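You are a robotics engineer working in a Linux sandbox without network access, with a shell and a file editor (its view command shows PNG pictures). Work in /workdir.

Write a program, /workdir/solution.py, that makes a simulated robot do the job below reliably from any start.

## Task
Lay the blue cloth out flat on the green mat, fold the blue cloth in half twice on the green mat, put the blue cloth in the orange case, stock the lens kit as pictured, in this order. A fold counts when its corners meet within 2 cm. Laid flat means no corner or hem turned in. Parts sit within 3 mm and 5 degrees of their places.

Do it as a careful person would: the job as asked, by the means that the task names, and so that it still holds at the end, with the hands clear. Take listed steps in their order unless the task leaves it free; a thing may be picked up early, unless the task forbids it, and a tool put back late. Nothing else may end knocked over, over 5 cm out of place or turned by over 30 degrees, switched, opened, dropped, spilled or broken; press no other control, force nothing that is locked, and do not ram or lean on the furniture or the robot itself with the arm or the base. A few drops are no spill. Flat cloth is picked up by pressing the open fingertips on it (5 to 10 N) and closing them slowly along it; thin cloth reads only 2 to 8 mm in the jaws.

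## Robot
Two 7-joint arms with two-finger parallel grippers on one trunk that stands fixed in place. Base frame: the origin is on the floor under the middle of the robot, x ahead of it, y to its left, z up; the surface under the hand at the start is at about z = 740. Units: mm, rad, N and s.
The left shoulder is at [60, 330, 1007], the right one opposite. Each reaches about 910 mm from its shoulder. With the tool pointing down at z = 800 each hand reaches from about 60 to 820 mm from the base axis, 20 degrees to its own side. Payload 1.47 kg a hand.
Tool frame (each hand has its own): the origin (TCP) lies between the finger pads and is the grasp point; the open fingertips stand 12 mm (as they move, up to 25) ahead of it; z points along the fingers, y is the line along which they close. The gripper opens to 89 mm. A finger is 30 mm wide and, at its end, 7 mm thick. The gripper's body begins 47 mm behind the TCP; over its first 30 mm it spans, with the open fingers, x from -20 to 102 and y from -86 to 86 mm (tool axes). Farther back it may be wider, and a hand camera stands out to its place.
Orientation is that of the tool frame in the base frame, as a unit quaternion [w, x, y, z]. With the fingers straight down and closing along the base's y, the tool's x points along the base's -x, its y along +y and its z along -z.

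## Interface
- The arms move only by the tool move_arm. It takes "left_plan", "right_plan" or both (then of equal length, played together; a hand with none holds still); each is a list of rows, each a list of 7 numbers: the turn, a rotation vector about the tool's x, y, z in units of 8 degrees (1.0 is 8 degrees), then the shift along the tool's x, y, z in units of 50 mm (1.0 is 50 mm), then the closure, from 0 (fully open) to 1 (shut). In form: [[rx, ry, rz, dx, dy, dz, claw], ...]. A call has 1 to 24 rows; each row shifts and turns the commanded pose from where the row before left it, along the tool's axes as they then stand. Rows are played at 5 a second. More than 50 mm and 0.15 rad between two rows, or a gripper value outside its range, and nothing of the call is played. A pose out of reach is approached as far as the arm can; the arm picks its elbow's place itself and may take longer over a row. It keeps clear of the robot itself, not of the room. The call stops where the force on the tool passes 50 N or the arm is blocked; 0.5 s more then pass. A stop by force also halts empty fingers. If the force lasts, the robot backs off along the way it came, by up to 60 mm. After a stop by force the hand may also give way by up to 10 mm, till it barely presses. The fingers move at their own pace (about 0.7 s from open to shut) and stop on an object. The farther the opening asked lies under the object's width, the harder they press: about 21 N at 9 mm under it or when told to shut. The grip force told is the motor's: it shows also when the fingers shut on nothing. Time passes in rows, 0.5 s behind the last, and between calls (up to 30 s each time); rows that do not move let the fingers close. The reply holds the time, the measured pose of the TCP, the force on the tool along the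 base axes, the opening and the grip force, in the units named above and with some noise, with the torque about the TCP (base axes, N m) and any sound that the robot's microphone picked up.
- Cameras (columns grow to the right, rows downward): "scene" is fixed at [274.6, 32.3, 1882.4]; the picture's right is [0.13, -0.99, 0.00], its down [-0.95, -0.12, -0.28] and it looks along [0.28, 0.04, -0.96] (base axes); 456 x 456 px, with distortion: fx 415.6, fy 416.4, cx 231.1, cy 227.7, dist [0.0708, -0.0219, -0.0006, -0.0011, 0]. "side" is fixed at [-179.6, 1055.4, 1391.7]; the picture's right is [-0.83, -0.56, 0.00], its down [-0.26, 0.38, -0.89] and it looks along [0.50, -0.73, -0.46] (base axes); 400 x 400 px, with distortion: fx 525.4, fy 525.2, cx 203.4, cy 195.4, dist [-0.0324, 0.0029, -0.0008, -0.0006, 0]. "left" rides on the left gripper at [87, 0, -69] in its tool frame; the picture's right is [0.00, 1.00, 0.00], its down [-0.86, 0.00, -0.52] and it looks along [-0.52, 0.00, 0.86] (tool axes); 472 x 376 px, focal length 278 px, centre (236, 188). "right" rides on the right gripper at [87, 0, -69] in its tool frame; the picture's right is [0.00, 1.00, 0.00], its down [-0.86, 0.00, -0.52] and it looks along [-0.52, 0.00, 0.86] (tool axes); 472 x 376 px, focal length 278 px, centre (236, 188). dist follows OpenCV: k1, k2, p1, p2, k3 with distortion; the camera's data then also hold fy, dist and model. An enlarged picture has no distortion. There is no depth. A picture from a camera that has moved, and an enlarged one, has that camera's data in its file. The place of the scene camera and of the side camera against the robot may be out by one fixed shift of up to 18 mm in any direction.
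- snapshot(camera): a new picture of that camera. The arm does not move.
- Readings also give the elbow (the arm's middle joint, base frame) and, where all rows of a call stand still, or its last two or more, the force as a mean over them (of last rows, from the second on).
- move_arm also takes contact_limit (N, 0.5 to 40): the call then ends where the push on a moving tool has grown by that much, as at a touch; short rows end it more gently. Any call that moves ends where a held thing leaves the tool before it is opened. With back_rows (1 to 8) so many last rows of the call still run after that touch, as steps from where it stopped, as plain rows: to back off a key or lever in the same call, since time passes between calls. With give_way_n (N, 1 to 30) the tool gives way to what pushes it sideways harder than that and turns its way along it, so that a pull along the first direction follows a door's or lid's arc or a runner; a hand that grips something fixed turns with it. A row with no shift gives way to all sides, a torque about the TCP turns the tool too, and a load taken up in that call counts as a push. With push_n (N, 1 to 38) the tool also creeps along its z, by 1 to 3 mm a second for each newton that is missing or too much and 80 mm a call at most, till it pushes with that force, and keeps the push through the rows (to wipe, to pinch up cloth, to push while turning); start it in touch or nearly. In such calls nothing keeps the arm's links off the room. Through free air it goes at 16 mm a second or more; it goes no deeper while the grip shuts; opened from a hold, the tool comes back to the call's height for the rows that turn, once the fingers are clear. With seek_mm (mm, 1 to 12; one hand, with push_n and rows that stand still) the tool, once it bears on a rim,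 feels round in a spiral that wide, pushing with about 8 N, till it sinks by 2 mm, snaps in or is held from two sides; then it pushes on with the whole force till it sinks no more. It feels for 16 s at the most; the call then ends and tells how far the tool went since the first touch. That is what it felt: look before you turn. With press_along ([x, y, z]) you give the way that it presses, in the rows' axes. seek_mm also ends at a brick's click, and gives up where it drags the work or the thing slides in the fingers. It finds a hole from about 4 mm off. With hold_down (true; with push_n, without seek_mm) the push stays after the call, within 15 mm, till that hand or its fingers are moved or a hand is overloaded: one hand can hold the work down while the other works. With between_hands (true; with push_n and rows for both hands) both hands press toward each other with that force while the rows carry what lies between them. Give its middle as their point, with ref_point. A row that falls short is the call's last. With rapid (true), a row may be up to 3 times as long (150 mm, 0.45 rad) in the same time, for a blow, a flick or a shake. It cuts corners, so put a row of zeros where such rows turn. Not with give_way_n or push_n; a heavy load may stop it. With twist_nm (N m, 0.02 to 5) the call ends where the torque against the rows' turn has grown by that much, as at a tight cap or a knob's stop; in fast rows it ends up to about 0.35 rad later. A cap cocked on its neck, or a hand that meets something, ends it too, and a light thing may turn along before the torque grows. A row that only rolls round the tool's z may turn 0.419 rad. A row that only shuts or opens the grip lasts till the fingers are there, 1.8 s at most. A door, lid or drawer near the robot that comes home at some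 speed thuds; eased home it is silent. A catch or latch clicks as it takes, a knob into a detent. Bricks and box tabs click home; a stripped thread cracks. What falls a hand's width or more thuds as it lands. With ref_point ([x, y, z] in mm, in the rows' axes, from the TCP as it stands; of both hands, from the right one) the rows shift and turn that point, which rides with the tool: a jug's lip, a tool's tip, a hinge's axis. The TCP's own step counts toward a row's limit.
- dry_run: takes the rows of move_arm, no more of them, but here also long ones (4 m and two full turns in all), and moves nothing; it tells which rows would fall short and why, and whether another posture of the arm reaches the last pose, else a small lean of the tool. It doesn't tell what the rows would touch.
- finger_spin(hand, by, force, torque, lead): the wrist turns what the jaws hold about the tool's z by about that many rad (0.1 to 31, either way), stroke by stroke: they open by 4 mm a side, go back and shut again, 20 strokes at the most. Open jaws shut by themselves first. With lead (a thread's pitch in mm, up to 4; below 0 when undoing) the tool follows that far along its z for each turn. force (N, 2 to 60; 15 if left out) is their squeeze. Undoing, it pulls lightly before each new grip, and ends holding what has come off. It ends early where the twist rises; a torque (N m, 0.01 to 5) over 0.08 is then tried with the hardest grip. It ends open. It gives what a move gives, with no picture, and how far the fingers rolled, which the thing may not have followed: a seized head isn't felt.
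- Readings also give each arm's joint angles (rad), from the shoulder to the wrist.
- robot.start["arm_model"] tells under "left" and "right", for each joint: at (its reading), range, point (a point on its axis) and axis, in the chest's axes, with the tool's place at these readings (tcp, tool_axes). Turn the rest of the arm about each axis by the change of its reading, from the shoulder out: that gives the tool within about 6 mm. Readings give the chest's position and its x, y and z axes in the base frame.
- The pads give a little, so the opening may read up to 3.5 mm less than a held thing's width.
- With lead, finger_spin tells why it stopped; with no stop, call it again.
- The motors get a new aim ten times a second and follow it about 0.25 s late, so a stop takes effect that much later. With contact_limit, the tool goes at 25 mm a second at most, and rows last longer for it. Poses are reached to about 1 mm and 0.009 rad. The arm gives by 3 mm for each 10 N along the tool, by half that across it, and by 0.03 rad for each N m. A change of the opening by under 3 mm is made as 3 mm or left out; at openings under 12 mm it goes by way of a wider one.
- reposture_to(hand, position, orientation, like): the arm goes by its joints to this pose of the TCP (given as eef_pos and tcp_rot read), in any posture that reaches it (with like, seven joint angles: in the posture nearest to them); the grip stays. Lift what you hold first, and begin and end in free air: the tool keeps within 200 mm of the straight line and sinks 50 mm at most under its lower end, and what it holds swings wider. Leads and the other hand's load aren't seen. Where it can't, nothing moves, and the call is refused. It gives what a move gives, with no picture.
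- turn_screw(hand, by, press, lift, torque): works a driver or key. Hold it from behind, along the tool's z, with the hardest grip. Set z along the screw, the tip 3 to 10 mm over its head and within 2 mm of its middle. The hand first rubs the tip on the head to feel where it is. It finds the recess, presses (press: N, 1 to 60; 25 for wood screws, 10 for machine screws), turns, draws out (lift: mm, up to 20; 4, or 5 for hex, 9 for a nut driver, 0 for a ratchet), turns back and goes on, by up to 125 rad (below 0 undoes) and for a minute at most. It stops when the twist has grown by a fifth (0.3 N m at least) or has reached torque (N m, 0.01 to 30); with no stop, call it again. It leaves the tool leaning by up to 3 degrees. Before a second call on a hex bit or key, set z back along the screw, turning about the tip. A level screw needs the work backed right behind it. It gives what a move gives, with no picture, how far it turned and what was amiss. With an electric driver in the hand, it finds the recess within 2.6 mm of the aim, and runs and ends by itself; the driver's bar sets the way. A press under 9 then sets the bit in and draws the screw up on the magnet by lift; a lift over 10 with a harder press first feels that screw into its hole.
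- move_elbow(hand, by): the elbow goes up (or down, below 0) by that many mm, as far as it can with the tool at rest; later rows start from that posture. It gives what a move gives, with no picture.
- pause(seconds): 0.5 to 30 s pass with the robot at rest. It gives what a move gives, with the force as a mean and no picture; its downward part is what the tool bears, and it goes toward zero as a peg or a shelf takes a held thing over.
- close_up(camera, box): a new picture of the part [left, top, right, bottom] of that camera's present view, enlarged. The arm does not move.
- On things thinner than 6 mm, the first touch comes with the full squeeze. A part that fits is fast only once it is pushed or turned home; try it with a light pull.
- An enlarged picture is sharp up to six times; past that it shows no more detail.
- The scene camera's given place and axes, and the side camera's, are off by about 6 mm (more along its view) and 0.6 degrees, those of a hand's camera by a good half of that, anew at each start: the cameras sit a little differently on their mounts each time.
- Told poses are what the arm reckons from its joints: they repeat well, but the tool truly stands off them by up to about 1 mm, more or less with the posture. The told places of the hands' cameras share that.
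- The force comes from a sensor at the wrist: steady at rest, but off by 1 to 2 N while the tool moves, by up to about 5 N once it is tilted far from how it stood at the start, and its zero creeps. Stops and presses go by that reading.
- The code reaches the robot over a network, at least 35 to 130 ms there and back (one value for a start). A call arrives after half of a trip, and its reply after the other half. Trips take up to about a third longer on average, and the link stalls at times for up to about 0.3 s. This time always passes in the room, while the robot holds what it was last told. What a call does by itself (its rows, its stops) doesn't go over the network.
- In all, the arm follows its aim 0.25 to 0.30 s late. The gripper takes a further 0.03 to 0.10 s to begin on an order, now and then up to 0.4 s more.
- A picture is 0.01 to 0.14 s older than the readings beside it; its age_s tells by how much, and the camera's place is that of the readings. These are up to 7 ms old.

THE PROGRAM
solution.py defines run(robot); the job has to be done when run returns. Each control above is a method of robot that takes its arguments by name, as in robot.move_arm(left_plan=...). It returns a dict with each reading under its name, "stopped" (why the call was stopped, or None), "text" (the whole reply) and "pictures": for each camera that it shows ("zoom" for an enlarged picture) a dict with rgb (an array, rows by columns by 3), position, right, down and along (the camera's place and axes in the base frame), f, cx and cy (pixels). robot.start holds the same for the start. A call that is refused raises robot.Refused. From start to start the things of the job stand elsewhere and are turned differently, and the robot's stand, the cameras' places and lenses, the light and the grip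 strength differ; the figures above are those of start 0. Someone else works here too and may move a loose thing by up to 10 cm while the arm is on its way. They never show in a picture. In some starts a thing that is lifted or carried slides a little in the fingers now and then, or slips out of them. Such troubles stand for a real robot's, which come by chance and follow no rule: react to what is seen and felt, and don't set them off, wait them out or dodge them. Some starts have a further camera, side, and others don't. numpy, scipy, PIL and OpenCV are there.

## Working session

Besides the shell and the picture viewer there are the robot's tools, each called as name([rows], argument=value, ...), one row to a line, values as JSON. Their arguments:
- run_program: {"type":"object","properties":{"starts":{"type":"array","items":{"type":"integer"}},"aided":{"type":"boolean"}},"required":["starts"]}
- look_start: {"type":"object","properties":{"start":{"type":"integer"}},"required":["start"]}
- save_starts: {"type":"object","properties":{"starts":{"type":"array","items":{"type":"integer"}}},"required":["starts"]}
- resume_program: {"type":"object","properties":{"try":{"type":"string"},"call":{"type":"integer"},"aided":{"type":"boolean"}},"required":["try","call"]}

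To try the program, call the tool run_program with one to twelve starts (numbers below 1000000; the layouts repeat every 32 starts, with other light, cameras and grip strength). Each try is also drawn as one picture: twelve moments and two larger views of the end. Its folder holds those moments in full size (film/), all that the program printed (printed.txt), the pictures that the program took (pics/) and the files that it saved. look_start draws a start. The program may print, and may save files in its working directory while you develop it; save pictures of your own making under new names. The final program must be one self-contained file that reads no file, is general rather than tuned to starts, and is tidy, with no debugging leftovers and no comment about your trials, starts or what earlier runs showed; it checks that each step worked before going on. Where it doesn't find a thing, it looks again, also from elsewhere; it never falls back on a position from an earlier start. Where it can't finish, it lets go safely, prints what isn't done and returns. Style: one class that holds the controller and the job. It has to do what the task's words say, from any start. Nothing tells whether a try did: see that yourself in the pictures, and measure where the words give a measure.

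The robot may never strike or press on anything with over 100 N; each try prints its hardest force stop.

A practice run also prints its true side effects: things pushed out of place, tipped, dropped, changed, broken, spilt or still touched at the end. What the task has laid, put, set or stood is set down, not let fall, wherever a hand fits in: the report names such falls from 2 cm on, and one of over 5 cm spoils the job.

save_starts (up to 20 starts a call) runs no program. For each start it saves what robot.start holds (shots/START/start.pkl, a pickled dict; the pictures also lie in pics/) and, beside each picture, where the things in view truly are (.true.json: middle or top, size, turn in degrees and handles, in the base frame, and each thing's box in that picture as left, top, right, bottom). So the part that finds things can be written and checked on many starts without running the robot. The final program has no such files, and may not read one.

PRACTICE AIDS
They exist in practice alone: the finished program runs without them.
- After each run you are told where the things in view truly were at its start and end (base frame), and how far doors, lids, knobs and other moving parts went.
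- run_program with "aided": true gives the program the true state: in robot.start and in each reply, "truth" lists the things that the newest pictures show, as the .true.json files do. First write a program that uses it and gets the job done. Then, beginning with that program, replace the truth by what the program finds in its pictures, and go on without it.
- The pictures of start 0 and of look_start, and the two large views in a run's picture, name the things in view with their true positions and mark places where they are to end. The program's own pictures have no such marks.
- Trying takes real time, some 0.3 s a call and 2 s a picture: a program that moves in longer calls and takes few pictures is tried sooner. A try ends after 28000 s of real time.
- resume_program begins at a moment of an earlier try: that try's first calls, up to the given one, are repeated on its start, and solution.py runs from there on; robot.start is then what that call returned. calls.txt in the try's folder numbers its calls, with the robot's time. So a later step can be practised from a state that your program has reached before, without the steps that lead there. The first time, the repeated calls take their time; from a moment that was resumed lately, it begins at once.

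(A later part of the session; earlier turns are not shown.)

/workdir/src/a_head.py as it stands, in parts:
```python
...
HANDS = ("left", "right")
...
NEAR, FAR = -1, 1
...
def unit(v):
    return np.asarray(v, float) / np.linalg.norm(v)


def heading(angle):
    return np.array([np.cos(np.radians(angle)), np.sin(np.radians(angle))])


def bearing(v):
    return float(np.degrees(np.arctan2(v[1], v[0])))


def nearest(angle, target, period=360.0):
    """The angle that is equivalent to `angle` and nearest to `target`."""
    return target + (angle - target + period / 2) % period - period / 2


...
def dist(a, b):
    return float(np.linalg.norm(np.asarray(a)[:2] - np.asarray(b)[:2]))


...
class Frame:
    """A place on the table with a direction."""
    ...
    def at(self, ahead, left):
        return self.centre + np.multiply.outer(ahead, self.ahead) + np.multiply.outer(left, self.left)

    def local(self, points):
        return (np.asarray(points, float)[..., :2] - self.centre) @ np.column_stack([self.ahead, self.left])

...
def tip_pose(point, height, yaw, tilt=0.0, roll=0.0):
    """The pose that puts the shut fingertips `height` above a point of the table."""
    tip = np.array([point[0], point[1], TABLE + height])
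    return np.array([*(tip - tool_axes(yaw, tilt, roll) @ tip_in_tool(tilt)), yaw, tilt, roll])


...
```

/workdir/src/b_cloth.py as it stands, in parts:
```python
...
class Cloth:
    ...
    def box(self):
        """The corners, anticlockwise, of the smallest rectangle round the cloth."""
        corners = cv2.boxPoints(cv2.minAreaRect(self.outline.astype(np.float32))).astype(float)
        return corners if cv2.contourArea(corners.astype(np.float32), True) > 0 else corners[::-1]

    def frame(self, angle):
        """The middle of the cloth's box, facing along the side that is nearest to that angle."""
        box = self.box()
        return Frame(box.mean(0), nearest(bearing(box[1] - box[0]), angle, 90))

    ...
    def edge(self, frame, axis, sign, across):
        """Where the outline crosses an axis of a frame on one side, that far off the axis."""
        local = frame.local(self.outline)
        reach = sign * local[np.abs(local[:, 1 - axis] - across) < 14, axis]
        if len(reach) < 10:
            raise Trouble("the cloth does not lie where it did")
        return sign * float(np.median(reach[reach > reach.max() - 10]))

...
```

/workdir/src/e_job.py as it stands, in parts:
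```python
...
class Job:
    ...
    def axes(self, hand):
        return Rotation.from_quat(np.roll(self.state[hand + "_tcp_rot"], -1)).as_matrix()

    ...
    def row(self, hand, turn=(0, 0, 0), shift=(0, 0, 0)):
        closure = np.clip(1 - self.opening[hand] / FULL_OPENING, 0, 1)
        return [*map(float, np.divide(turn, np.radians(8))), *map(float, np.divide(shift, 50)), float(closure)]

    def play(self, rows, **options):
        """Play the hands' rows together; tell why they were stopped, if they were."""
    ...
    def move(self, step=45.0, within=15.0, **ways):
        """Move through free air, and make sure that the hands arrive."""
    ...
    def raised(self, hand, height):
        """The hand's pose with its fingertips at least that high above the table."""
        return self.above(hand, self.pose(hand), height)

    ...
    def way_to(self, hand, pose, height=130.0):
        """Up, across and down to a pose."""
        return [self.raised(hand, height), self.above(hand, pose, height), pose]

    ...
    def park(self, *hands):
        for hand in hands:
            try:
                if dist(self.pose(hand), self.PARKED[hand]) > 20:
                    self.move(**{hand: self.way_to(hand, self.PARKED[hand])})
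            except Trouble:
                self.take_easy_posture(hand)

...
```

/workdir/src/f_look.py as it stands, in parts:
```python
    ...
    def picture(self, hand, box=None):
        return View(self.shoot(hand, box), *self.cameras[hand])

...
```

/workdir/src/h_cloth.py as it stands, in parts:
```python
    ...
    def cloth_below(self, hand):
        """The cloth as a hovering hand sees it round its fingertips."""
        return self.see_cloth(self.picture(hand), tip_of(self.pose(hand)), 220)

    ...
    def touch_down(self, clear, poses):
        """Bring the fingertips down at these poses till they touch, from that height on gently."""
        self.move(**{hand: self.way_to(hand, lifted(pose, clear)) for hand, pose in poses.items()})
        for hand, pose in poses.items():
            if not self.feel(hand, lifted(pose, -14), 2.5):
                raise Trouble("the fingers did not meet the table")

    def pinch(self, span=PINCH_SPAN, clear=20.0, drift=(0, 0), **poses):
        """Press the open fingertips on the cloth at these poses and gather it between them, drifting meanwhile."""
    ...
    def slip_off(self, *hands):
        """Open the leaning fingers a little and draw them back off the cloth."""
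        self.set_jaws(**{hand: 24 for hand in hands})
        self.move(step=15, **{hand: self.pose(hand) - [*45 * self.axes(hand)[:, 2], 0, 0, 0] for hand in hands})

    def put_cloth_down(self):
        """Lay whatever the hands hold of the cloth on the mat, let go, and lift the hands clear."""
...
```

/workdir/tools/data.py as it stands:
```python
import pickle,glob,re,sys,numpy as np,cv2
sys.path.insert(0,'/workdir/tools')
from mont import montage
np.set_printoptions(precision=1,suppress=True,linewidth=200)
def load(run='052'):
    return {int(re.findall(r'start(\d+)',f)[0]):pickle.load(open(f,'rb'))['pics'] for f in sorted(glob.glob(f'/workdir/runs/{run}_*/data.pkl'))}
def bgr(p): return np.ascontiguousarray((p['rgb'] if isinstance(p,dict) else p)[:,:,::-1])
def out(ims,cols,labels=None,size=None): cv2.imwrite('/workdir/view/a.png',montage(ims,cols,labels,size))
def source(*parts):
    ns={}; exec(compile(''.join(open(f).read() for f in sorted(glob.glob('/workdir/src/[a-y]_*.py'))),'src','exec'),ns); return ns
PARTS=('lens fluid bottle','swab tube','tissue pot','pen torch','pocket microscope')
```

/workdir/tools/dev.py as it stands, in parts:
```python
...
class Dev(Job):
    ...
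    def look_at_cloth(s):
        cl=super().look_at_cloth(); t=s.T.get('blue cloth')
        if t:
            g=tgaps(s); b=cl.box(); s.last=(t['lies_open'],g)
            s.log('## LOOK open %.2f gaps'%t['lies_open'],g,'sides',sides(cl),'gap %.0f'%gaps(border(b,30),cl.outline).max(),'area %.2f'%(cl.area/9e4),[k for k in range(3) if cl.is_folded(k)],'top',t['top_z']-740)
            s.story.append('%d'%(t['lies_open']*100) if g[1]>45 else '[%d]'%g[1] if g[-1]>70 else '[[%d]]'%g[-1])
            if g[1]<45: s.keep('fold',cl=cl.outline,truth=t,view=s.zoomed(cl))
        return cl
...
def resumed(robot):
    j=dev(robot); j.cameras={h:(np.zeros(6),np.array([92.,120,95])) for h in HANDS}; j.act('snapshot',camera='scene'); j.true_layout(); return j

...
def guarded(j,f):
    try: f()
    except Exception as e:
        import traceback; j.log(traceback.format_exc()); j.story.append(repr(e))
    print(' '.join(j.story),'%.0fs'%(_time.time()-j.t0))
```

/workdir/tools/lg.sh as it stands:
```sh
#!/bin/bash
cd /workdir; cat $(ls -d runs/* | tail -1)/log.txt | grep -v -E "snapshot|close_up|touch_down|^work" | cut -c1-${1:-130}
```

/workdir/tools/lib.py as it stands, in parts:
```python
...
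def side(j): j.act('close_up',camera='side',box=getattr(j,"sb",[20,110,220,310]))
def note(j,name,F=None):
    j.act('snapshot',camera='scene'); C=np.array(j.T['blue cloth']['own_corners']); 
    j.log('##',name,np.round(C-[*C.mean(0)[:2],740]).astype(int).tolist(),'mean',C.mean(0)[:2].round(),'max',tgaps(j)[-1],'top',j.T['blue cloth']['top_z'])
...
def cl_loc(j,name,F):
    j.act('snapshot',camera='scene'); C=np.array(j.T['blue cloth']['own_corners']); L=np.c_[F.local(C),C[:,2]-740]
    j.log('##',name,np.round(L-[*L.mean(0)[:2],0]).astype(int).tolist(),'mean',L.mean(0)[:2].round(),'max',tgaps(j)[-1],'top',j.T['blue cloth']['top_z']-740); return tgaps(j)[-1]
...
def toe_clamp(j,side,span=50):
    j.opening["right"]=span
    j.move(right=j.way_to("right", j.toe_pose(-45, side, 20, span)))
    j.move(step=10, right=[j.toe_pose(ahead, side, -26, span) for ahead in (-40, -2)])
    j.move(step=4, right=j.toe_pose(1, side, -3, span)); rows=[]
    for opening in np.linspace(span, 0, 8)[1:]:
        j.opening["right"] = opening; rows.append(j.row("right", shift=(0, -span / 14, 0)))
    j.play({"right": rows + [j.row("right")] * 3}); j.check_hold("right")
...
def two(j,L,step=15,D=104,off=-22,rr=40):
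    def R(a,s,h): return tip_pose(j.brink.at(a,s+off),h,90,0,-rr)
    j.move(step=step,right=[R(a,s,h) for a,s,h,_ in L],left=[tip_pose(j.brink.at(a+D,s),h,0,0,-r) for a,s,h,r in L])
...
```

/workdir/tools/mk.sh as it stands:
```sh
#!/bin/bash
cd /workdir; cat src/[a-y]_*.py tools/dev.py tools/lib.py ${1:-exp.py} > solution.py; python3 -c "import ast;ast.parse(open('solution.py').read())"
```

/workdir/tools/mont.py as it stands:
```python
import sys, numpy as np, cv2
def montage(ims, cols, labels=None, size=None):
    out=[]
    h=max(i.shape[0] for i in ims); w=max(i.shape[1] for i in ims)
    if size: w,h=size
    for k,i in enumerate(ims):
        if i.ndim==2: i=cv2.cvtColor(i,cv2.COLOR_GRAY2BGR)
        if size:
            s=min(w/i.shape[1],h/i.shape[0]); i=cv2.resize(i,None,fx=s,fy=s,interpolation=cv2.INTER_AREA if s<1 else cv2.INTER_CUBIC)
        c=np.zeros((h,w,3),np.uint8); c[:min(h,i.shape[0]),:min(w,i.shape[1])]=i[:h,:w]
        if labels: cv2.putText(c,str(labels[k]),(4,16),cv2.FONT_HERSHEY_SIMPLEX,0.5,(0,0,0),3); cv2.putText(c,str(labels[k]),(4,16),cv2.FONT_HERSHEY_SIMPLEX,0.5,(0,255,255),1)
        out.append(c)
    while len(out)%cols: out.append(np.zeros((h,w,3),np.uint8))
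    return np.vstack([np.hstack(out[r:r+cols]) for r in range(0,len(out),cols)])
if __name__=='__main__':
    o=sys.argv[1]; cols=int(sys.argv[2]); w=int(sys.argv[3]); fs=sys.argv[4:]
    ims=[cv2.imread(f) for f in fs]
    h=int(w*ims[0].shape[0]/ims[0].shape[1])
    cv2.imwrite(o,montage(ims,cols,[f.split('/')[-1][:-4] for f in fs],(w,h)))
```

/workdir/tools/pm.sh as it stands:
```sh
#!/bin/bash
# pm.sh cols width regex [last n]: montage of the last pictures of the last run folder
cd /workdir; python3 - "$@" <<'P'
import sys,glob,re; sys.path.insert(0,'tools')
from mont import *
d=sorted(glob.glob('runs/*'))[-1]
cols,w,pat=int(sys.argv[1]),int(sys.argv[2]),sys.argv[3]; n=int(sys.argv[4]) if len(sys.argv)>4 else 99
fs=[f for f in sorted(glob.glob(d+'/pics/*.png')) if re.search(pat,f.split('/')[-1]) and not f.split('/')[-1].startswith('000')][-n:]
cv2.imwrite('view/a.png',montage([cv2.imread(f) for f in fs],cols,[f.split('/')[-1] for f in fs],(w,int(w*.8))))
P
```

```bash
cd /workdir; cat >> tools/lib.py <<'E'
def grips2(j,mr=22,ml=0,span=50,inset=22):
    cloth=j.look_at_cloth(); B=j.brink
    strip = Frame(B.at(60, B.local(cloth.box().mean(0))[1]), 0)
    j.move(left=j.way_to("left", tip_pose(strip.at(50, 0), 130, 0)))
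    below = j.cloth_below("left")
    middle = B.local(strip.centre)[1] + np.mean([below.edge(strip, 1, sign, ahead) for sign in (1, -1) for ahead in (-35, 35)])
    hems, crease = (60 + below.edge(strip, 0, sign, 0) for sign in (NEAR, FAR)); j.note(hems,crease,middle)
    toe_clamp(j,middle+mr); j.pinch(span,left=tip_pose(B.at(crease - inset, middle+ml), 0, 0))
    return middle,crease-inset
def down2(j,end=-110,a=50,**k):
    two(j,[(a,end+185,155,-15),(a,end+185,130,-20),(a,end+135,105,-28),(a,end+65,40,-30),(a,end+25,16,-30),(a,end,16,-30)],**k)
E
cat > exp.py <<'E'
def run(robot):
    j=resumed(robot); j.sb=[130,130,290,290]; B=j.brink=Frame(np.array([355.8,85]),0); j.cloth_place=B.at(60,0)
    def f():
        m,c=grips2(j,24,9); D=c-4
        two(j,[(1,m+9,25,0)],off=15,D=D); two(j,[(30,m+9,155,0)],off=5,D=D)
        for i,(name,k) in enumerate((('-7',dict(off=-7)),('3',dict(off=3)),('-17',dict(off=-17)),('-7',dict(off=-7)))):
            if i: two(j,[(50,-35,120,-20),(50,5,175,-10)],D=D,**k)
            down2(j,D=D,**k); j.story.append(name+':%d'%cl_loc(j,name,B)); side(j)
        j.slip_off(*HANDS); j.put_cloth_down(); j.story.append('%d'%cl_loc(j,'free',B)); j.cloth_place=B.at(110,-35); j.look_at_cloth()
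    guarded(j,f)
E
tools/mk.sh
```

```text
(no output)
```

resume_program(try="057_start14", call=106, aided=true)

```text
start 14: the program ran to its end; ended at 345 s after 42 calls; force stops 0; side effects: none; picture: runs/065_start14/film.png
truly, at the start (base frame, mm): blue cloth middle [627.0, -12.0, 762.0], its own corners [[585.0, 70.0, 742.0], [581.0, -25.0, 741.0], [645.0, -141.0, 741.0], [726.0, 49.0, 741.0]], 26% lying open; green mat top [675.0, -195.0, 740.0], turned 90.0 degrees; orange case top [654.0, -460.0, 744.0], turned 82.0 degrees; lens kit case middle [649.0, -498.0, 754.0], turned -98.0 degrees; lens fluid bottle middle [440.0, -330.0, 778.0], turned 69.0 degrees; swab tube middle [527.0, -308.0, 781.0], turned -157.0 degrees; tissue pot middle [486.0, -400.0, 763.0], turned -135.0 degrees; pen torch middle [471.0, -605.0, 772.0], turned -140.0 degrees; pocket microscope middle [428.0, -512.0, 764.0], turned 123.0 degrees
truly, at the end (base frame, mm): blue cloth middle [449.0, 17.0, 745.0], its own corners [[363.0, 46.0, 741.0], [375.0, 86.0, 742.0], [387.0, 82.0, 741.0], [365.0, 56.0, 741.0]], 27% lying open; green mat top [675.0, -195.0, 740.0], turned 90.0 degrees; orange case top [654.0, -460.0, 744.0], turned 82.0 degrees; lens kit case middle [649.0, -498.0, 754.0], turned -98.0 degrees; lens fluid bottle middle [440.0, -330.0, 778.0], turned 69.0 degrees; swab tube middle [527.0, -308.0, 781.0], turned -157.0 degrees; tissue pot middle [486.0, -400.0, 763.0], turned -135.0 degrees; pen torch middle [471.0, -605.0, 772.0], turned -140.0 degrees; pocket microscope middle [428.0, -512.0, 764.0], turned 123.0 degrees
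[9] -7:21 3:29 -17:31 -7:43 43 [[43]] 176s
```

```bash
cd /workdir; tools/lg.sh 170 | tail -32; tools/pm.sh 3 400 'zoom|side' 7; ls runs/065_start14 runs/065_start14/pics | head -40
```

```text
2 t272 move<look_down<look_at_cloth L[353, 85, 459, 0, 19, 0] F[-1, 0, 0] w88.8 
## LOOK open 0.51 gaps [2, 9, 290, 291, 292, 293] sides [147.0, 297.0] gap 8 area 0.47 [1] top 8.0
5 t276 move L[466, 56, 129, 0, 0, 0] F[0, 0, 0] w88.8 
## note -10.0 130.2 -27.5
8 t281 move R[329, 83, 37, 90, 0, -40] F[0, 0, 0] w49.9 
9 t284 move R[373, 81, -9, 90, 0, -40] F[0, 0, 0] w49.9 
10 t285 move R[376, 82, 13, 90, 0, -40] F[0, 0, 0] w49.9 
11 t288  R[360, 82, 0, 90, 0, -41] F[2, 0, 5] w11.3 
14 t295 pinch L[465, 66, 2, 0, 0, 0] F[-1, 2, 8] w7.9 
15 t296 move<pinch L[463, 66, 21, 0, 0, 0] F[-2, 0, -1] w2.9 
16 t297 move L[462, 67, 26, 0, 0, 0] F[-2, 0, 0] w2.9 R[357, 81, 24, 90, 0, -40] F[2, 0, 0] w10.8 
17 t300 move L[490, 67, 155, 0, 0, 0] F[0, 0, 0] w2.9 R[386, 72, 156, 90, 0, -40] F[0, 0, 0] w10.8 
18 t305 move L[509, -13, 15, 0, 0, 30] F[-1, 1, 0] w2.9 R[406, -20, 16, 90, 0, -40] F[0, 1, 0] w10.1 
19 t306 move L[510, -26, 16, 0, 0, 30] F[-1, 1, 0] w2.9 R[406, -32, 16, 90, 0, -40] F[0, 0, 0] w10.1 
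## -7 [[-6, -12, 2], [-2, 8, 2], [9, 4, 1], [-2, -1, 2]] mean [21. -7.] max 21 top 33.0
22 t309 move L[510, 89, 175, 0, 0, 10] F[-1, 0, 0] w2.9 R[406, 93, 174, 90, 0, -40] F[0, 0, 0] w10.1 
23 t314 move L[510, -24, 16, 0, 0, 30] F[-1, 1, 0] w2.9 R[406, -23, 16, 90, 0, -40] F[0, 0, 0] w10.1 
## 3 [[-8, -14, 1], [0, 14, 2], [13, 8, 1], [-6, -8, 1]] mean [25. -2.] max 29 top 33.0
26 t318 move L[510, 89, 177, 0, 0, 10] F[-1, 0, 0] w2.9 R[405, 74, 175, 90, 0, -40] F[0, 0, 0] w10.1 
27 t323 move L[510, -25, 15, 0, 0, 30] F[-1, 1, 0] w2.9 R[406, -44, 17, 90, 0, -40] F[0, 1, 0] w10.1 
## -17 [[-7, -14, 1], [0, 12, 3], [13, 10, 1], [-6, -7, 1]] mean [ 13. -23.] max 31 top 35.0
30 t327 move L[509, 90, 174, 0, 0, 10] F[-1, 0, -1] w2.9 R[406, 85, 175, 90, 0, -40] F[0, 0, 0] w10.1 
31 t332 move L[510, -25, 17, 0, 0, 30] F[-1, 1, 0] w2.9 R[406, -32, 15, 90, 0, -40] F[0, 0, 0] w10.1 
## -7 [[-10, -21, 1], [2, 19, 2], [14, 15, 1], [-8, -14, 1]] mean [ 17. -18.] max 43 top 36.0
34 t334 set_jaws<slip_off L[510, -24, 16, 0, 0, 30] F[-1, 1, 0] w24.0 R[405, -32, 15, 90, 0, -40] F[0, 0, 0] w24.0 
35 t335 move<slip_off L[510, -47, 55, 0, 0, 30] F[-1, 1, -1] w24.0 R[376, -33, 49, 90, 0, -40] F[0, 0, 0] w24.0 
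36 t336 move<put_cloth_down L[509, -47, 131, 0, 0, 30] F[-1, 1, 0] w24.0 R[376, -32, 131, 90, 0, -40] F[-1, 0, 0] w24.0 
## free [[-10, -22, 1], [2, 18, 2], [14, 15, 1], [-8, -12, 1]] mean [ 17. -18.] max 43 top 24.0
38 t339 move<park<look_at_cloth R[377, -221, 231, 47, 0, -15] F[-1, 0, 0] w88.8 
39 t341 take_easy_posture<park<look_at_cloth R[380, -330, 295, 20, 0, 0] F[0, 0, 0] w88.8 
40 t344 move<look_down<look_at_cloth L[403, 51, 459, 0, 19, 0] F[-1, 0, 0] w88.8 
## LOOK open 0.27 gaps [10, 12, 31, 34, 41, 43] sides [157.0, 163.0] gap 18 area 0.26 [2] top 24.0
runs/065_start14:
calls.txt
film
film.png
kept.pkl
log.txt
pics
printed.txt
solution.py
v01_4_look_at_clot.jpg
v02_7_cloth_below.jpg
v03_42_look_at_clot.jpg

runs/065_start14/pics:
139_zoom.json
139_zoom.png
140_scene.json
140_scene.png
143_zoom.json
143_zoom.png
146_left.json
146_left.png
161_scene.json
161_scene.png
162_zoom.json
162_zoom.png
165_scene.json
165_scene.png
166_zoom.json
166_zoom.png
169_scene.json
169_scene.png
170_zoom.json
170_zoom.png
173_scene.json
173_scene.png
174_zoom.json
174_zoom.png
178_scene.json
178_scene.png
```

View /workdir/view/a.png

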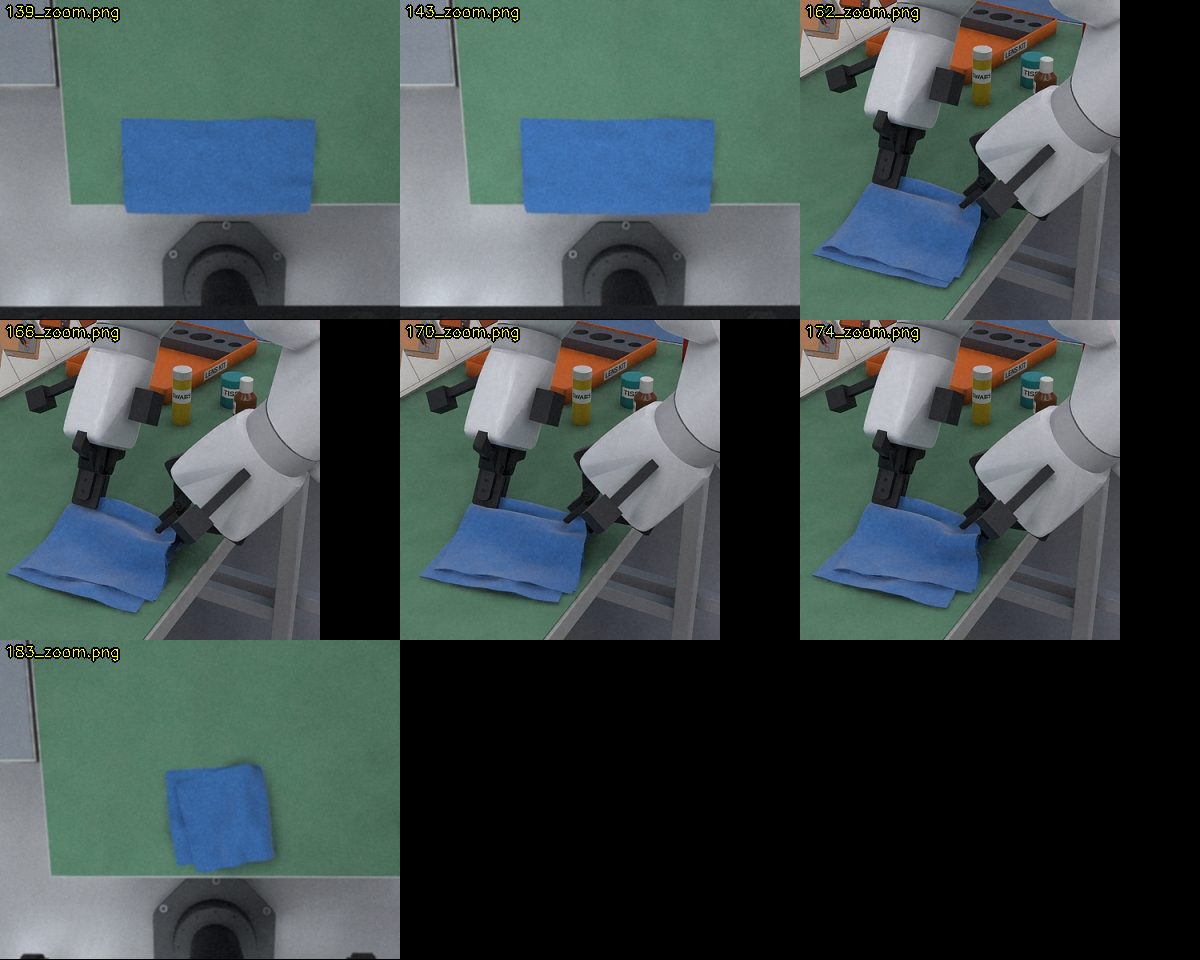

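```bash
cd /workdir; cat tools/t_plan.py | head -30; python3 tools/t_plan.py 2>&1 | tail -34 | cut -c1-150; cat tools/kin.py | head -20
```

```text
import sys,time; sys.path.insert(0,'/workdir/tools')
from data import *
import layouts
S=source(); globals().update(S); exec(open('/workdir/tools/dev.py').read())
class R: start={}
ims=[]
for s in range(32):
    j=Job(R); j.T=T=layouts.things(s); j.log=lambda *a:None; Dev.true_layout(j)
    class cl: outline=border(np.array(T['blue cloth']['corners'])[:,:2],10)
    k=.24; im=np.full((210,360,3),255,np.uint8)
    P=lambda p:np.round(np.stack([180-np.asarray(p)[...,1]*k,210-(np.asarray(p)[...,0]-250)*k],-1)).astype(np.int32)
    cv2.fillPoly(im,[P(j.mat(0))],(170,220,170))
    g=grid((600,0),(300,700),(8,8)); 
    for p in P(g[j.out_of_the_way(g,cl)<0]): cv2.circle(im,tuple(map(int,p)),1,(200,235,200),-1)
    for p in P(j.obstacles): cv2.circle(im,tuple(map(int,p)),1,(0,100,255),-1)
    cv2.polylines(im,[P(j.work.corners(150,150))],True,(255,0,0)); cv2.polylines(im,[P(Frame(j.brink.at(50,0),0).corners(75,150))],True,(255,0,255))
    cv2.fillPoly(im,[P(np.array(T['blue cloth']['corners']))],(255,160,80)); n=0
    for part in sorted(j.parts,key=lambda p:j.out_of_the_way(j.parts[p],cl)):
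        p=j.parts[part]
        if j.out_of_the_way(p,cl)<0:
            q=j.free_spot(part,cl); j.parts[part]=q; cv2.line(im,tuple(map(int,P(p))),tuple(map(int,P(q))),(0,0,255)); n+=1
        cv2.circle(im,tuple(map(int,P(j.parts[part]))),int(part.radius*k+1),(0,0,0),-1)
    print(s,j.front,j.work.centre,j.work.angle,'room %.0f'%j.work.outside(j.obstacles,150,150).min(),'brink',j.brink.centre[1],'room %.0f'%Frame(j.brink.at(90,0),0).outside(j.obstacles,110,150).min(),n,'worst %.0f'%min(j.out_of_the_way(p,cl) for p in j.parts.values()))
    ims.append(im)
out(ims,5,list(range(32)))
0 365.0 [565. 180.] 0 room 55 brink 85.0 room -19 0 worst 31
1 415.0 [590. 165.] 0 room 78 brink 85.0 room 25 1 worst 102
2 415.0 [602.5 182.5] -5 room 51 brink 85.0 room 9 2 worst 26
3 365.0 [565. 160.] 0 room 46 brink 95.00000000000006 room 13 1 worst 67
4 415.0 [602.5 162.5] -5 room 93 brink 85.00000000000006 room 25 2 worst 16
5 315.0 [490. 160.] 0 room 94 brink 85.00000000000006 room 125 2 worst 25
6 415.0 [590. 160.] 0 room 68 brink 85.00000000000006 room 5 2 worst 86
7 465.0 [640.  50.] 0 room 54 brink 85.0 room 89 3 worst 10
8 365.0 [565. 200.] 0 room 50 brink 135.0 room 20 3 worst 194
9 415.0 [590. 160.] 0 room 50 brink 85.00000000000006 room -9 2 worst 23
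10 365.0 [565. 175.] 0 room 51 brink 85.0 room 4 5 worst -5
11 415.0 [602.5 172.5] -5 room 61 brink 85.0 room 20 3 worst 45
12 365.0 [552.5 142.5] -5 room 96 brink 85.00000000000006 room 138 1 worst 44
13 315.0 [490. 160.] 0 room 88 brink 85.00000000000006 room 28 2 worst 55
14 365.0 [590. -10.] 0 room 50 brink 85.00000000000006 room 258 0 worst 22
15 365.0 [540. 170.] 0 room 72 brink 85.0 room -1 4 worst 0
16 315.0 [515. 140.] 0 room 73 brink 85.00000000000006 room 52 2 worst 55
17 365.0 [565. 185.] 0 room 52 brink 115.0 room 16 2 worst 15
18 365.0 [540. 165.] 0 room 93 brink 85.0 room 18 1 worst 40
19 415.0 [602.5 202.5] -5 room 51 brink 185.0 room 28 2 worst 24
20 365.0 [540. 250.] 0 room 50 brink 185.0 room -15 1 worst 0
21 415.0 [623.7 286.3] -15 room 43 brink 205.0 room 20 1 worst 84
22 315.0 [490. 160.] 0 room 94 brink 85.00000000000006 room 46 3 worst 15
23 365.0 [540. 165.] 0 room 53 brink 85.0 room -8 3 worst 25
24 315.0 [490. 160.] 0 room 94 brink 85.00000000000006 room 34 1 worst 86
25 365.0 [540. 165.] 0 room 84 brink 105.0 room 26 4 worst 15
26 415.0 [602.5 152.5] -5 room 88 brink 85.0 room 66 3 worst 45
27 315.0 [515. 175.] 0 room 58 brink 85.00000000000006 room -24 1 worst 58
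28 415.0 [623.7 296.3] -15 room 52 brink 125.0 room 7 1 worst 70
29 415.0 [590. 165.] 0 room 47 brink 85.0 room -7 2 worst 25
30 365.0 [552.5 142.5] -5 room 96 brink 85.00000000000006 room 140 1 worst 29
31 365.0 [552.5 297.5] -5 room 51 brink 165.0 room -10 2 worst 25
import numpy as np
from scipy.spatial.transform import Rotation as Rot
class Arm:
    def __init__(s,m,chest):
        s.at=np.array(m['at']); s.rng=np.array(m['range']); s.pt=np.array(m['point'])+chest; s.ax=np.array(m['axis']); s.ax/=np.linalg.norm(s.ax,axis=1)[:,None]
        s.tcp=np.array(m['tcp'])+chest; s.R=np.array(m['tool_axes']).T
    def fk(s,q):
        R=np.eye(3); t=np.zeros(3); P=[];A=[]
        for i in range(7):
            p=R@s.pt[i]+t; a=R@s.ax[i]; P.append(p);A.append(a)
            D=Rot.from_rotvec(a*(q[i]-s.at[i])).as_matrix(); R=D@R; t=D@(t-p)+p
        return R@s.tcp+t,R@s.R,np.array(P),np.array(A)
    def ik(s,p,R,q0):
        q=np.array(q0,float)
        for it in range(60):
            t,Q,P,A=s.fk(q); e=np.r_[(p-t)/300,Rot.from_matrix(R@Q.T).as_rotvec()]
            if np.linalg.norm(e)<1e-4: break
            J=np.vstack([np.cross(A,t-P).T/300,A.T]); d=J.T@np.linalg.solve(J@J.T+1e-3*np.eye(6),e)
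            q=np.clip(q+d*min(1,.4/np.abs(d).max()),s.rng[:,0],s.rng[:,1])
        return q,np.linalg.norm(e)*300
```

```bash
cd /workdir; cat >> tools/lib.py <<'E'
def zgrips(j,w,cover=26,span=44,inset=24):
    cloth=j.look_at_cloth(); B=j.brink
    strip = Frame(B.at(60, B.local(cloth.box().mean(0))[1]), 0); m=B.local(strip.centre)[1]
    j.move(left=j.way_to("left", tip_pose(strip.at(50, w*110), 130, 0)))
    below = j.cloth_below("left")
    e1,e2=[m+below.edge(strip,1,w,a) for a in (-40,45)]
    hems, crease = (60 + below.edge(strip, 0, sign, w*120) for sign in (NEAR, FAR)); j.note(hems,crease,e1,e2)
    j.park('left') if 0 else None
    sr=e1-w*(cover-15); sl=e2-w*(6+span/2)
    toe_clamp(j,sr); j.pinch(span,left=tip_pose(B.at(crease - inset, sl), 0, 0))
    return sr,sl,crease-inset
def zmove(j,w,L,D,off,step=20):
    j.move(step=step,right=[tip_pose(j.brink.at(a,s),h,90,0,-40) for a,s,h,r in L],left=[tip_pose(j.brink.at(a+D,s-w*off),h,0,0,-w*r) for a,s,h,r in L])
E
cat > exp.py <<'E'
def run(robot):
    j=resumed(robot); j.sb=[90,90,310,310]; B=j.brink=Frame(np.array([355.8,85]),0); j.cloth_place=B.at(60,0); w=1
    def f():
        sr,sl,c=zgrips(j,w); D=c-2; cl_loc(j,'gripped',B); side(j); off=-3; a=45; yb=sr-w*10
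        Z=lambda L,step=20: zmove(j,w,L,D,off,step)
        zmove(j,w,[(1,sr-w*5,25,0)],D,8)
        Z([(25,sr-w*50,150,0),(a,sr-w*110,310,0),(a,yb,310,0)]); cl_loc(j,'hang',B); side(j)
        Z([(a,yb-w*15,275,0),(a,yb-w*75,235,0),(a,yb-w*175,125,0)]); cl_loc(j,'out',B); side(j)
        Z([(a,yb-w*100,95,15)]); cl_loc(j,'half',B); j.picture('left'); j.picture('right')
        C=np.array(j.T['blue cloth']['own_corners']); C=C[np.argsort(C[:,2])[:2]]; bx,by=B.local(C.mean(0))
        Z([(bx+16,by-w*45,50,25),(bx+16,by-w*8,18,30)],12); j.story.append('%d'%cl_loc(j,'laid',B)); side(j)
        j.slip_off(*HANDS); j.put_cloth_down(); j.story.append('%d'%cl_loc(j,'free',B)); side(j); j.cloth_place=B.at(110,40); j.look_at_cloth()
    guarded(j,f)
E
tools/mk.sh
```

```text
(no output)
```

resume_program(try="057_start14", call=106, aided=true)

```text
start 14: the program ran to its end; ended at 334 s after 42 calls; force stops 0; side effects: none; picture: runs/066_start14/film.png
truly, at the start (base frame, mm): blue cloth middle [627.0, -12.0, 762.0], its own corners [[585.0, 70.0, 742.0], [581.0, -25.0, 741.0], [645.0, -141.0, 741.0], [726.0, 49.0, 741.0]], 26% lying open; green mat top [675.0, -195.0, 740.0], turned 90.0 degrees; orange case top [654.0, -460.0, 744.0], turned 82.0 degrees; lens kit case middle [649.0, -498.0, 754.0], turned -98.0 degrees; lens fluid bottle middle [440.0, -330.0, 778.0], turned 69.0 degrees; swab tube middle [527.0, -308.0, 781.0], turned -157.0 degrees; tissue pot middle [486.0, -400.0, 763.0], turned -135.0 degrees; pen torch middle [471.0, -605.0, 772.0], turned -140.0 degrees; pocket microscope middle [428.0, -512.0, 764.0], turned 123.0 degrees
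truly, at the end (base frame, mm): blue cloth middle [449.0, 65.0, 748.0], its own corners [[383.0, 117.0, 743.0], [386.0, 134.0, 741.0], [383.0, 106.0, 743.0], [382.0, 116.0, 745.0]], 23% lying open; green mat top [675.0, -195.0, 740.0], turned 90.0 degrees; orange case top [654.0, -460.0, 744.0], turned 82.0 degrees; lens kit case middle [649.0, -498.0, 754.0], turned -98.0 degrees; lens fluid bottle middle [440.0, -330.0, 778.0], turned 69.0 degrees; swab tube middle [527.0, -308.0, 781.0], turned -157.0 degrees; tissue pot middle [486.0, -400.0, 763.0], turned -135.0 degrees; pen torch middle [471.0, -605.0, 772.0], turned -140.0 degrees; pocket microscope middle [428.0, -512.0, 764.0], turned 123.0 degrees
[9] 33 28 [[28]] 122s
```

```bash
cd /workdir; tools/lg.sh 170 | tail -32; tools/pm.sh 4 400 'zoom|left|right' 8
```

```text
2 t272 move<look_down<look_at_cloth L[352, 85, 459, 0, 19, 0] F[-1, 0, 0] w88.8 
## LOOK open 0.51 gaps [2, 9, 290, 291, 292, 293] sides [147.0, 297.0] gap 8 area 0.47 [1] top 8.0
5 t276 move L[466, 167, 129, 0, 0, 0] F[0, 0, 0] w88.8 
## note -4.8 132.2 121.0 120.0
8 t282 move R[331, 196, 38, 89, 0, -40] F[0, 0, 0] w49.9 
9 t286 move R[373, 195, -11, 90, 0, -40] F[0, 0, 0] w49.9 
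10 t288 move R[375, 195, 13, 90, 0, -40] F[0, 0, 0] w49.9 
11 t290  R[357, 195, 0, 90, 0, -40] F[0, 0, 4] w2.9 
14 t302 pinch L[465, 178, 1, 0, 0, 0] F[-1, 2, 7] w7.9 
15 t303 move<pinch L[463, 178, 21, 0, 0, 0] F[-2, 0, 0] w6.7 
## gripped [[0, 143, 15], [-3, -143, -1], [5, -140, 2], [-1, 141, 16]] mean [ -7. -22.] max 286 top 30.0
18 t304 move L[464, 181, 26, 0, 0, 0] F[-2, 0, 0] w6.7 R[356, 190, 23, 90, 0, -40] F[2, 1, 0] w2.4 
19 t310 move L[507, 187, 310, 0, 0, 0] F[-1, 0, 0] w1.9 R[401, 185, 310, 90, 0, -40] F[0, 0, 0] w1.9 
## hang [[6, 4, 322], [-3, 16, 58], [-8, -24, 66], [6, 2, 324]] mean [ 29. 106.] max 266 top 324.0
22 t313 move L[507, 11, 126, 0, 0, 0] F[-2, -1, 0] w1.9 R[400, 9, 126, 90, 0, -40] F[2, 0, 0] w1.9 
## out [[4, -48, 138], [-2, 62, 2], [-4, 35, 3], [4, -50, 140]] mean [ 31. -17.] max 177 top 140.0
25 t316 move L[506, 90, 93, 0, 0, -15] F[-1, -1, 0] w1.9 R[401, 86, 94, 90, -1, -40] F[1, 0, 0] w1.9 
## half [[4, -10, 106], [-3, 24, 2], [-5, -3, 3], [3, -12, 108]] mean [31. 21.] max 112 top 108.0
31 t321 move L[505, 111, 19, 0, -1, -30] F[-1, -2, 0] w1.9 R[399, 109, 18, 90, 0, -40] F[1, 0, 0] w1.9 
## laid [[2, 0, 29], [0, 16, 3], [-4, -14, 7], [1, -2, 31]] mean [31. 35.] max 33 top 31.0
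34 t322 set_jaws<slip_off L[505, 111, 19, 0, -1, -30] F[0, -1, 0] w24.0 R[399, 109, 18, 90, 0, -40] F[0, 0, 0] w24.0 
35 t324 move<slip_off L[506, 133, 59, 0, -1, -30] F[0, -1, 0] w24.0 R[369, 108, 52, 90, 0, -40] F[0, 0, 0] w24.0 
36 t326 move<put_cloth_down L[506, 134, 130, 1, -1, -30] F[0, -1, 0] w24.0 R[370, 108, 129, 90, 0, -40] F[0, 0, 0] w24.0 
## free [[0, -1, 3], [2, 16, 1], [0, -12, 3], [-2, -2, 5]] mean [28. 33.] max 28 top 31.0
39 t330 move<park<look_at_cloth R[379, -330, 294, 20, 0, 0] F[0, 0, 0] w88.8 
40 t333 move<look_down<look_at_cloth L[402, 124, 458, 0, 19, 0] F[-2, 0, 0] w88.8 
## LOOK open 0.23 gaps [2, 10, 11, 17, 18, 28] sides [151.0, 141.0] gap 17 area 0.22 [2] top 31.0
```

View /workdir/view/a.png

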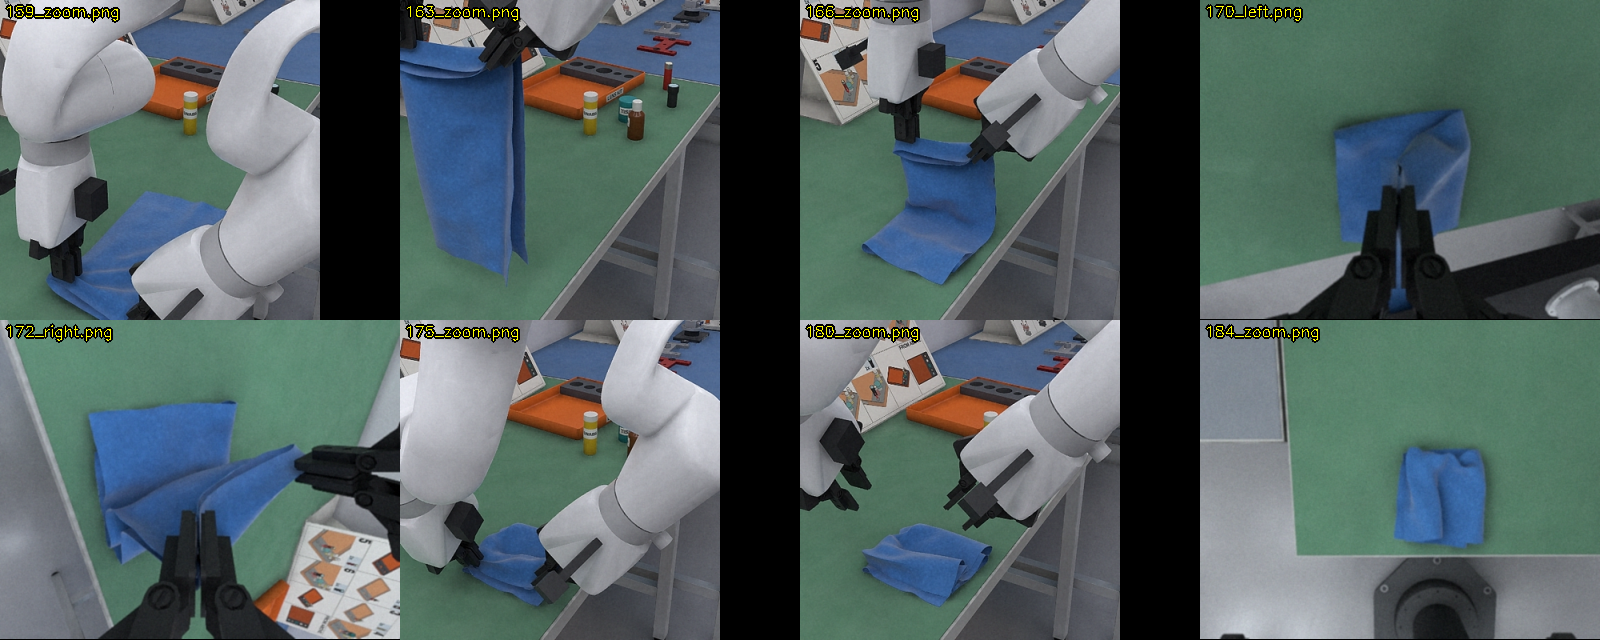

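```bash
cd /workdir; grep -h -E "^[0-9]+ t[0-9]+ (fold_again|toe_clamp)?.* R\[3[56][0-9], -?[0-9]+, -?[0-2], 90" runs/05[6-9]*/log.txt runs/06[0-4]*/log.txt | cut -c1-120; cat >> tools/lib.py <<'E'
def stroke(j,a,b,force=1.5,anchor=None,height=None):
    d=unit(b-a); yaw=nearest(bearing(d)+90,0,180); s=np.sign(heading(yaw+90)@d)
    j.opening.update(left=0,right=0)
    if anchor is not None:
        j.touch_down(45,{'right':tip_pose(anchor,0,yaw,0,s*25)}); j.play({'right':[j.row('right')]*3},push_n=8,hold_down=True)
    P=lambda p,h: tip_pose(p,h,yaw,0,-s*25)
    if height is None:
        j.touch_down(45,{'left':P(a,0)}); n=int(dist(a,b)/8)+1
        j.play({'left':[j.row('left')]*2+[j.row('left',shift=[*((b-a)/n),0]@j.axes('left'))]*n},push_n=force,press_along=(np.array([0,0,-1.])@j.axes('left')).tolist())
    else:
        j.move(left=j.way_to('left',P(a,45),60)); j.move(step=10,left=[P(a,height),P(b,height)])
    j.move(**{h:j.raised(h,60) for h in HANDS})
E
cat > exp.py <<'E'
def run(robot):
    j=resumed(robot); j.sb=[130,130,290,290]; B=j.brink=Frame(np.array([355.8,85]),0); j.cloth_place=B.at(100,-50)
    def f():
        g=lambda n:(j.story.append(n+':%d'%cl_loc(j,n,B)),side(j))
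        cl=j.look_at_cloth(); P=cl.frame(0); j.note(P.centre,P.angle); g('start')
        stroke(j,P.at(-40,-45),P.at(-45,90),height=9); g('h9')
        stroke(j,P.at(0,-25),P.at(-10,90),anchor=P.at(5,-62)); g('mid')
        stroke(j,P.at(-45,-25),P.at(-50,90),anchor=P.at(-42,-62)); g('hem')
        stroke(j,P.at(20,-20),P.at(-75,75),anchor=P.at(52,-52)); g('diag')
        j.put_cloth_down(); j.look_at_cloth()
    guarded(j,f)
E
tools/mk.sh; tail -3 runs/065_start14/calls.txt | cut -c1-100
```

```text
36 t286 fold_again<pack_cloth R[358, 35, 0, 90, 0, -40] F[0, -2, 7] w4.8 
146 343.7 s move_arm
147 344.8 s pause
148 344.8 s close_up
```

resume_program(try="065_start14", call=145, aided=true)

```text
start 14: the program ran to its end; ended at 414 s after 43 calls; force stops 0; side effects: none; picture: runs/067_start14/film.png
truly, at the start (base frame, mm): blue cloth middle [627.0, -12.0, 762.0], its own corners [[585.0, 70.0, 742.0], [581.0, -25.0, 741.0], [645.0, -141.0, 741.0], [726.0, 49.0, 741.0]], 26% lying open; green mat top [675.0, -195.0, 740.0], turned 90.0 degrees; orange case top [654.0, -460.0, 744.0], turned 82.0 degrees; lens kit case middle [649.0, -498.0, 754.0], turned -98.0 degrees; lens fluid bottle middle [440.0, -330.0, 778.0], turned 69.0 degrees; swab tube middle [527.0, -308.0, 781.0], turned -157.0 degrees; tissue pot middle [486.0, -400.0, 763.0], turned -135.0 degrees; pen torch middle [471.0, -605.0, 772.0], turned -140.0 degrees; pocket microscope middle [428.0, -512.0, 764.0], turned 123.0 degrees
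truly, at the end (base frame, mm): blue cloth middle [428.0, 146.0, 752.0], its own corners [[346.0, 180.0, 740.0], [391.0, 170.0, 754.0], [385.0, 160.0, 741.0], [359.0, 220.0, 741.0]], 21% lying open; green mat top [675.0, -195.0, 740.0], turned 90.0 degrees; orange case top [654.0, -460.0, 744.0], turned 82.0 degrees; lens kit case middle [649.0, -498.0, 754.0], turned -98.0 degrees; lens fluid bottle middle [440.0, -330.0, 778.0], turned 69.0 degrees; swab tube middle [527.0, -308.0, 781.0], turned -157.0 degrees; tissue pot middle [486.0, -400.0, 763.0], turned -135.0 degrees; pen torch middle [471.0, -605.0, 772.0], turned -140.0 degrees; pocket microscope middle [428.0, -512.0, 764.0], turned 123.0 degrees
[[43]] start:43 h9:50 mid:121 hem:65 diag:65 [[65]] 94s
```

```bash
cd /workdir; tools/lg.sh 170 | tail -42; tools/pm.sh 4 400 'zoom|left|right' 7
```

```text
2 t344 move<look_down<look_at_cloth L[392, 35, 459, 0, 19, 0] F[-1, 0, 0] w88.8 
## LOOK open 0.27 gaps [10, 12, 31, 34, 41, 43] sides [157.0, 163.0] gap 18 area 0.26 [2] top 24.0
## note [451.8  20.1] 8.3
## start [[-10, -22, 1], [2, 18, 2], [14, 15, 1], [-8, -12, 1]] mean [ 17. -18.] max 43 top 24.0
7 t349 move L[420, -30, 45, 10, 0, -25] F[0, -2, 0] w0.0 
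8 t353 move L[394, 101, 10, 10, 0, -25] F[0, -1, 0] w0.0 
9 t355 move L[394, 102, 60, 10, 0, -25] F[0, -1, 0] w0.0 R[380, -330, 295, 20, 0, 0] F[0, 0, 0] w0.0 
## h9 [[-14, -8, 2], [-3, -5, 1], [8, -18, 0], [9, 32, 1]] mean [23. 15.] max 50 top 38.0
14 t362  R[466, -41, 1, 13, 0, 25] F[-5, -5, 10] w0.0 
17 t370  L[428, 108, 4, 13, 0, -25] F[0, -1, 0] w0.0 
18 t372 move L[428, 108, 59, 13, 0, -25] F[0, -1, 0] w0.0 R[465, -40, 57, 13, 0, 25] F[0, 0, 0] w0.0 
## mid [[-24, 21, -2], [12, -29, 1], [23, -55, 1], [-11, 62, 0]] mean [ 8. 52.] max 121 top 31.0
23 t377  R[419, -47, 1, 10, 0, 25] F[-3, -4, 8] w0.0 
26 t386  L[389, 103, 3, 11, 0, -25] F[0, -2, 1] w0.0 
27 t387 move L[390, 103, 59, 11, 0, -25] F[0, -1, 0] w0.0 R[419, -47, 57, 10, 0, 25] F[0, 0, 0] w0.0 
## hem [[-24, -2, 0], [21, -12, 14], [15, -22, 1], [-11, 38, 1]] mean [14. 98.] max 65 top 34.0
32 t394  R[510, -24, 1, 53, 0, 25] F[-2, -4, 10] w0.0 
35 t403  L[365, 85, 2, 53, 0, -25] F[-1, 0, 1] w0.0 
36 t404 move L[366, 85, 59, 53, 0, -25] F[-1, -1, 0] w0.0 R[509, -23, 56, 53, 0, 25] F[0, 0, 0] w0.0 
## diag [[-24, -2, 0], [21, -12, 14], [15, -22, 1], [-11, 38, 1]] mean [14. 98.] max 65 top 34.0
39 t406 move<put_cloth_down L[367, 85, 131, 53, 0, -25] F[-1, 0, 0] w0.0 R[509, -24, 130, 53, 0, 25] F[-1, 0, 0] w0.0 
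40 t409 move<park<look_at_cloth R[381, -329, 296, 20, 0, 0] F[0, 0, 0] w88.8 
41 t412 move<look_down<look_at_cloth L[390, 20, 459, 0, 19, 0] F[-1, 0, 0] w88.8 
## LOOK open 0.21 gaps [17, 42, 43, 48, 60, 65] sides [181.0, 120.0] gap 35 area 0.19 [] top 34.0
```

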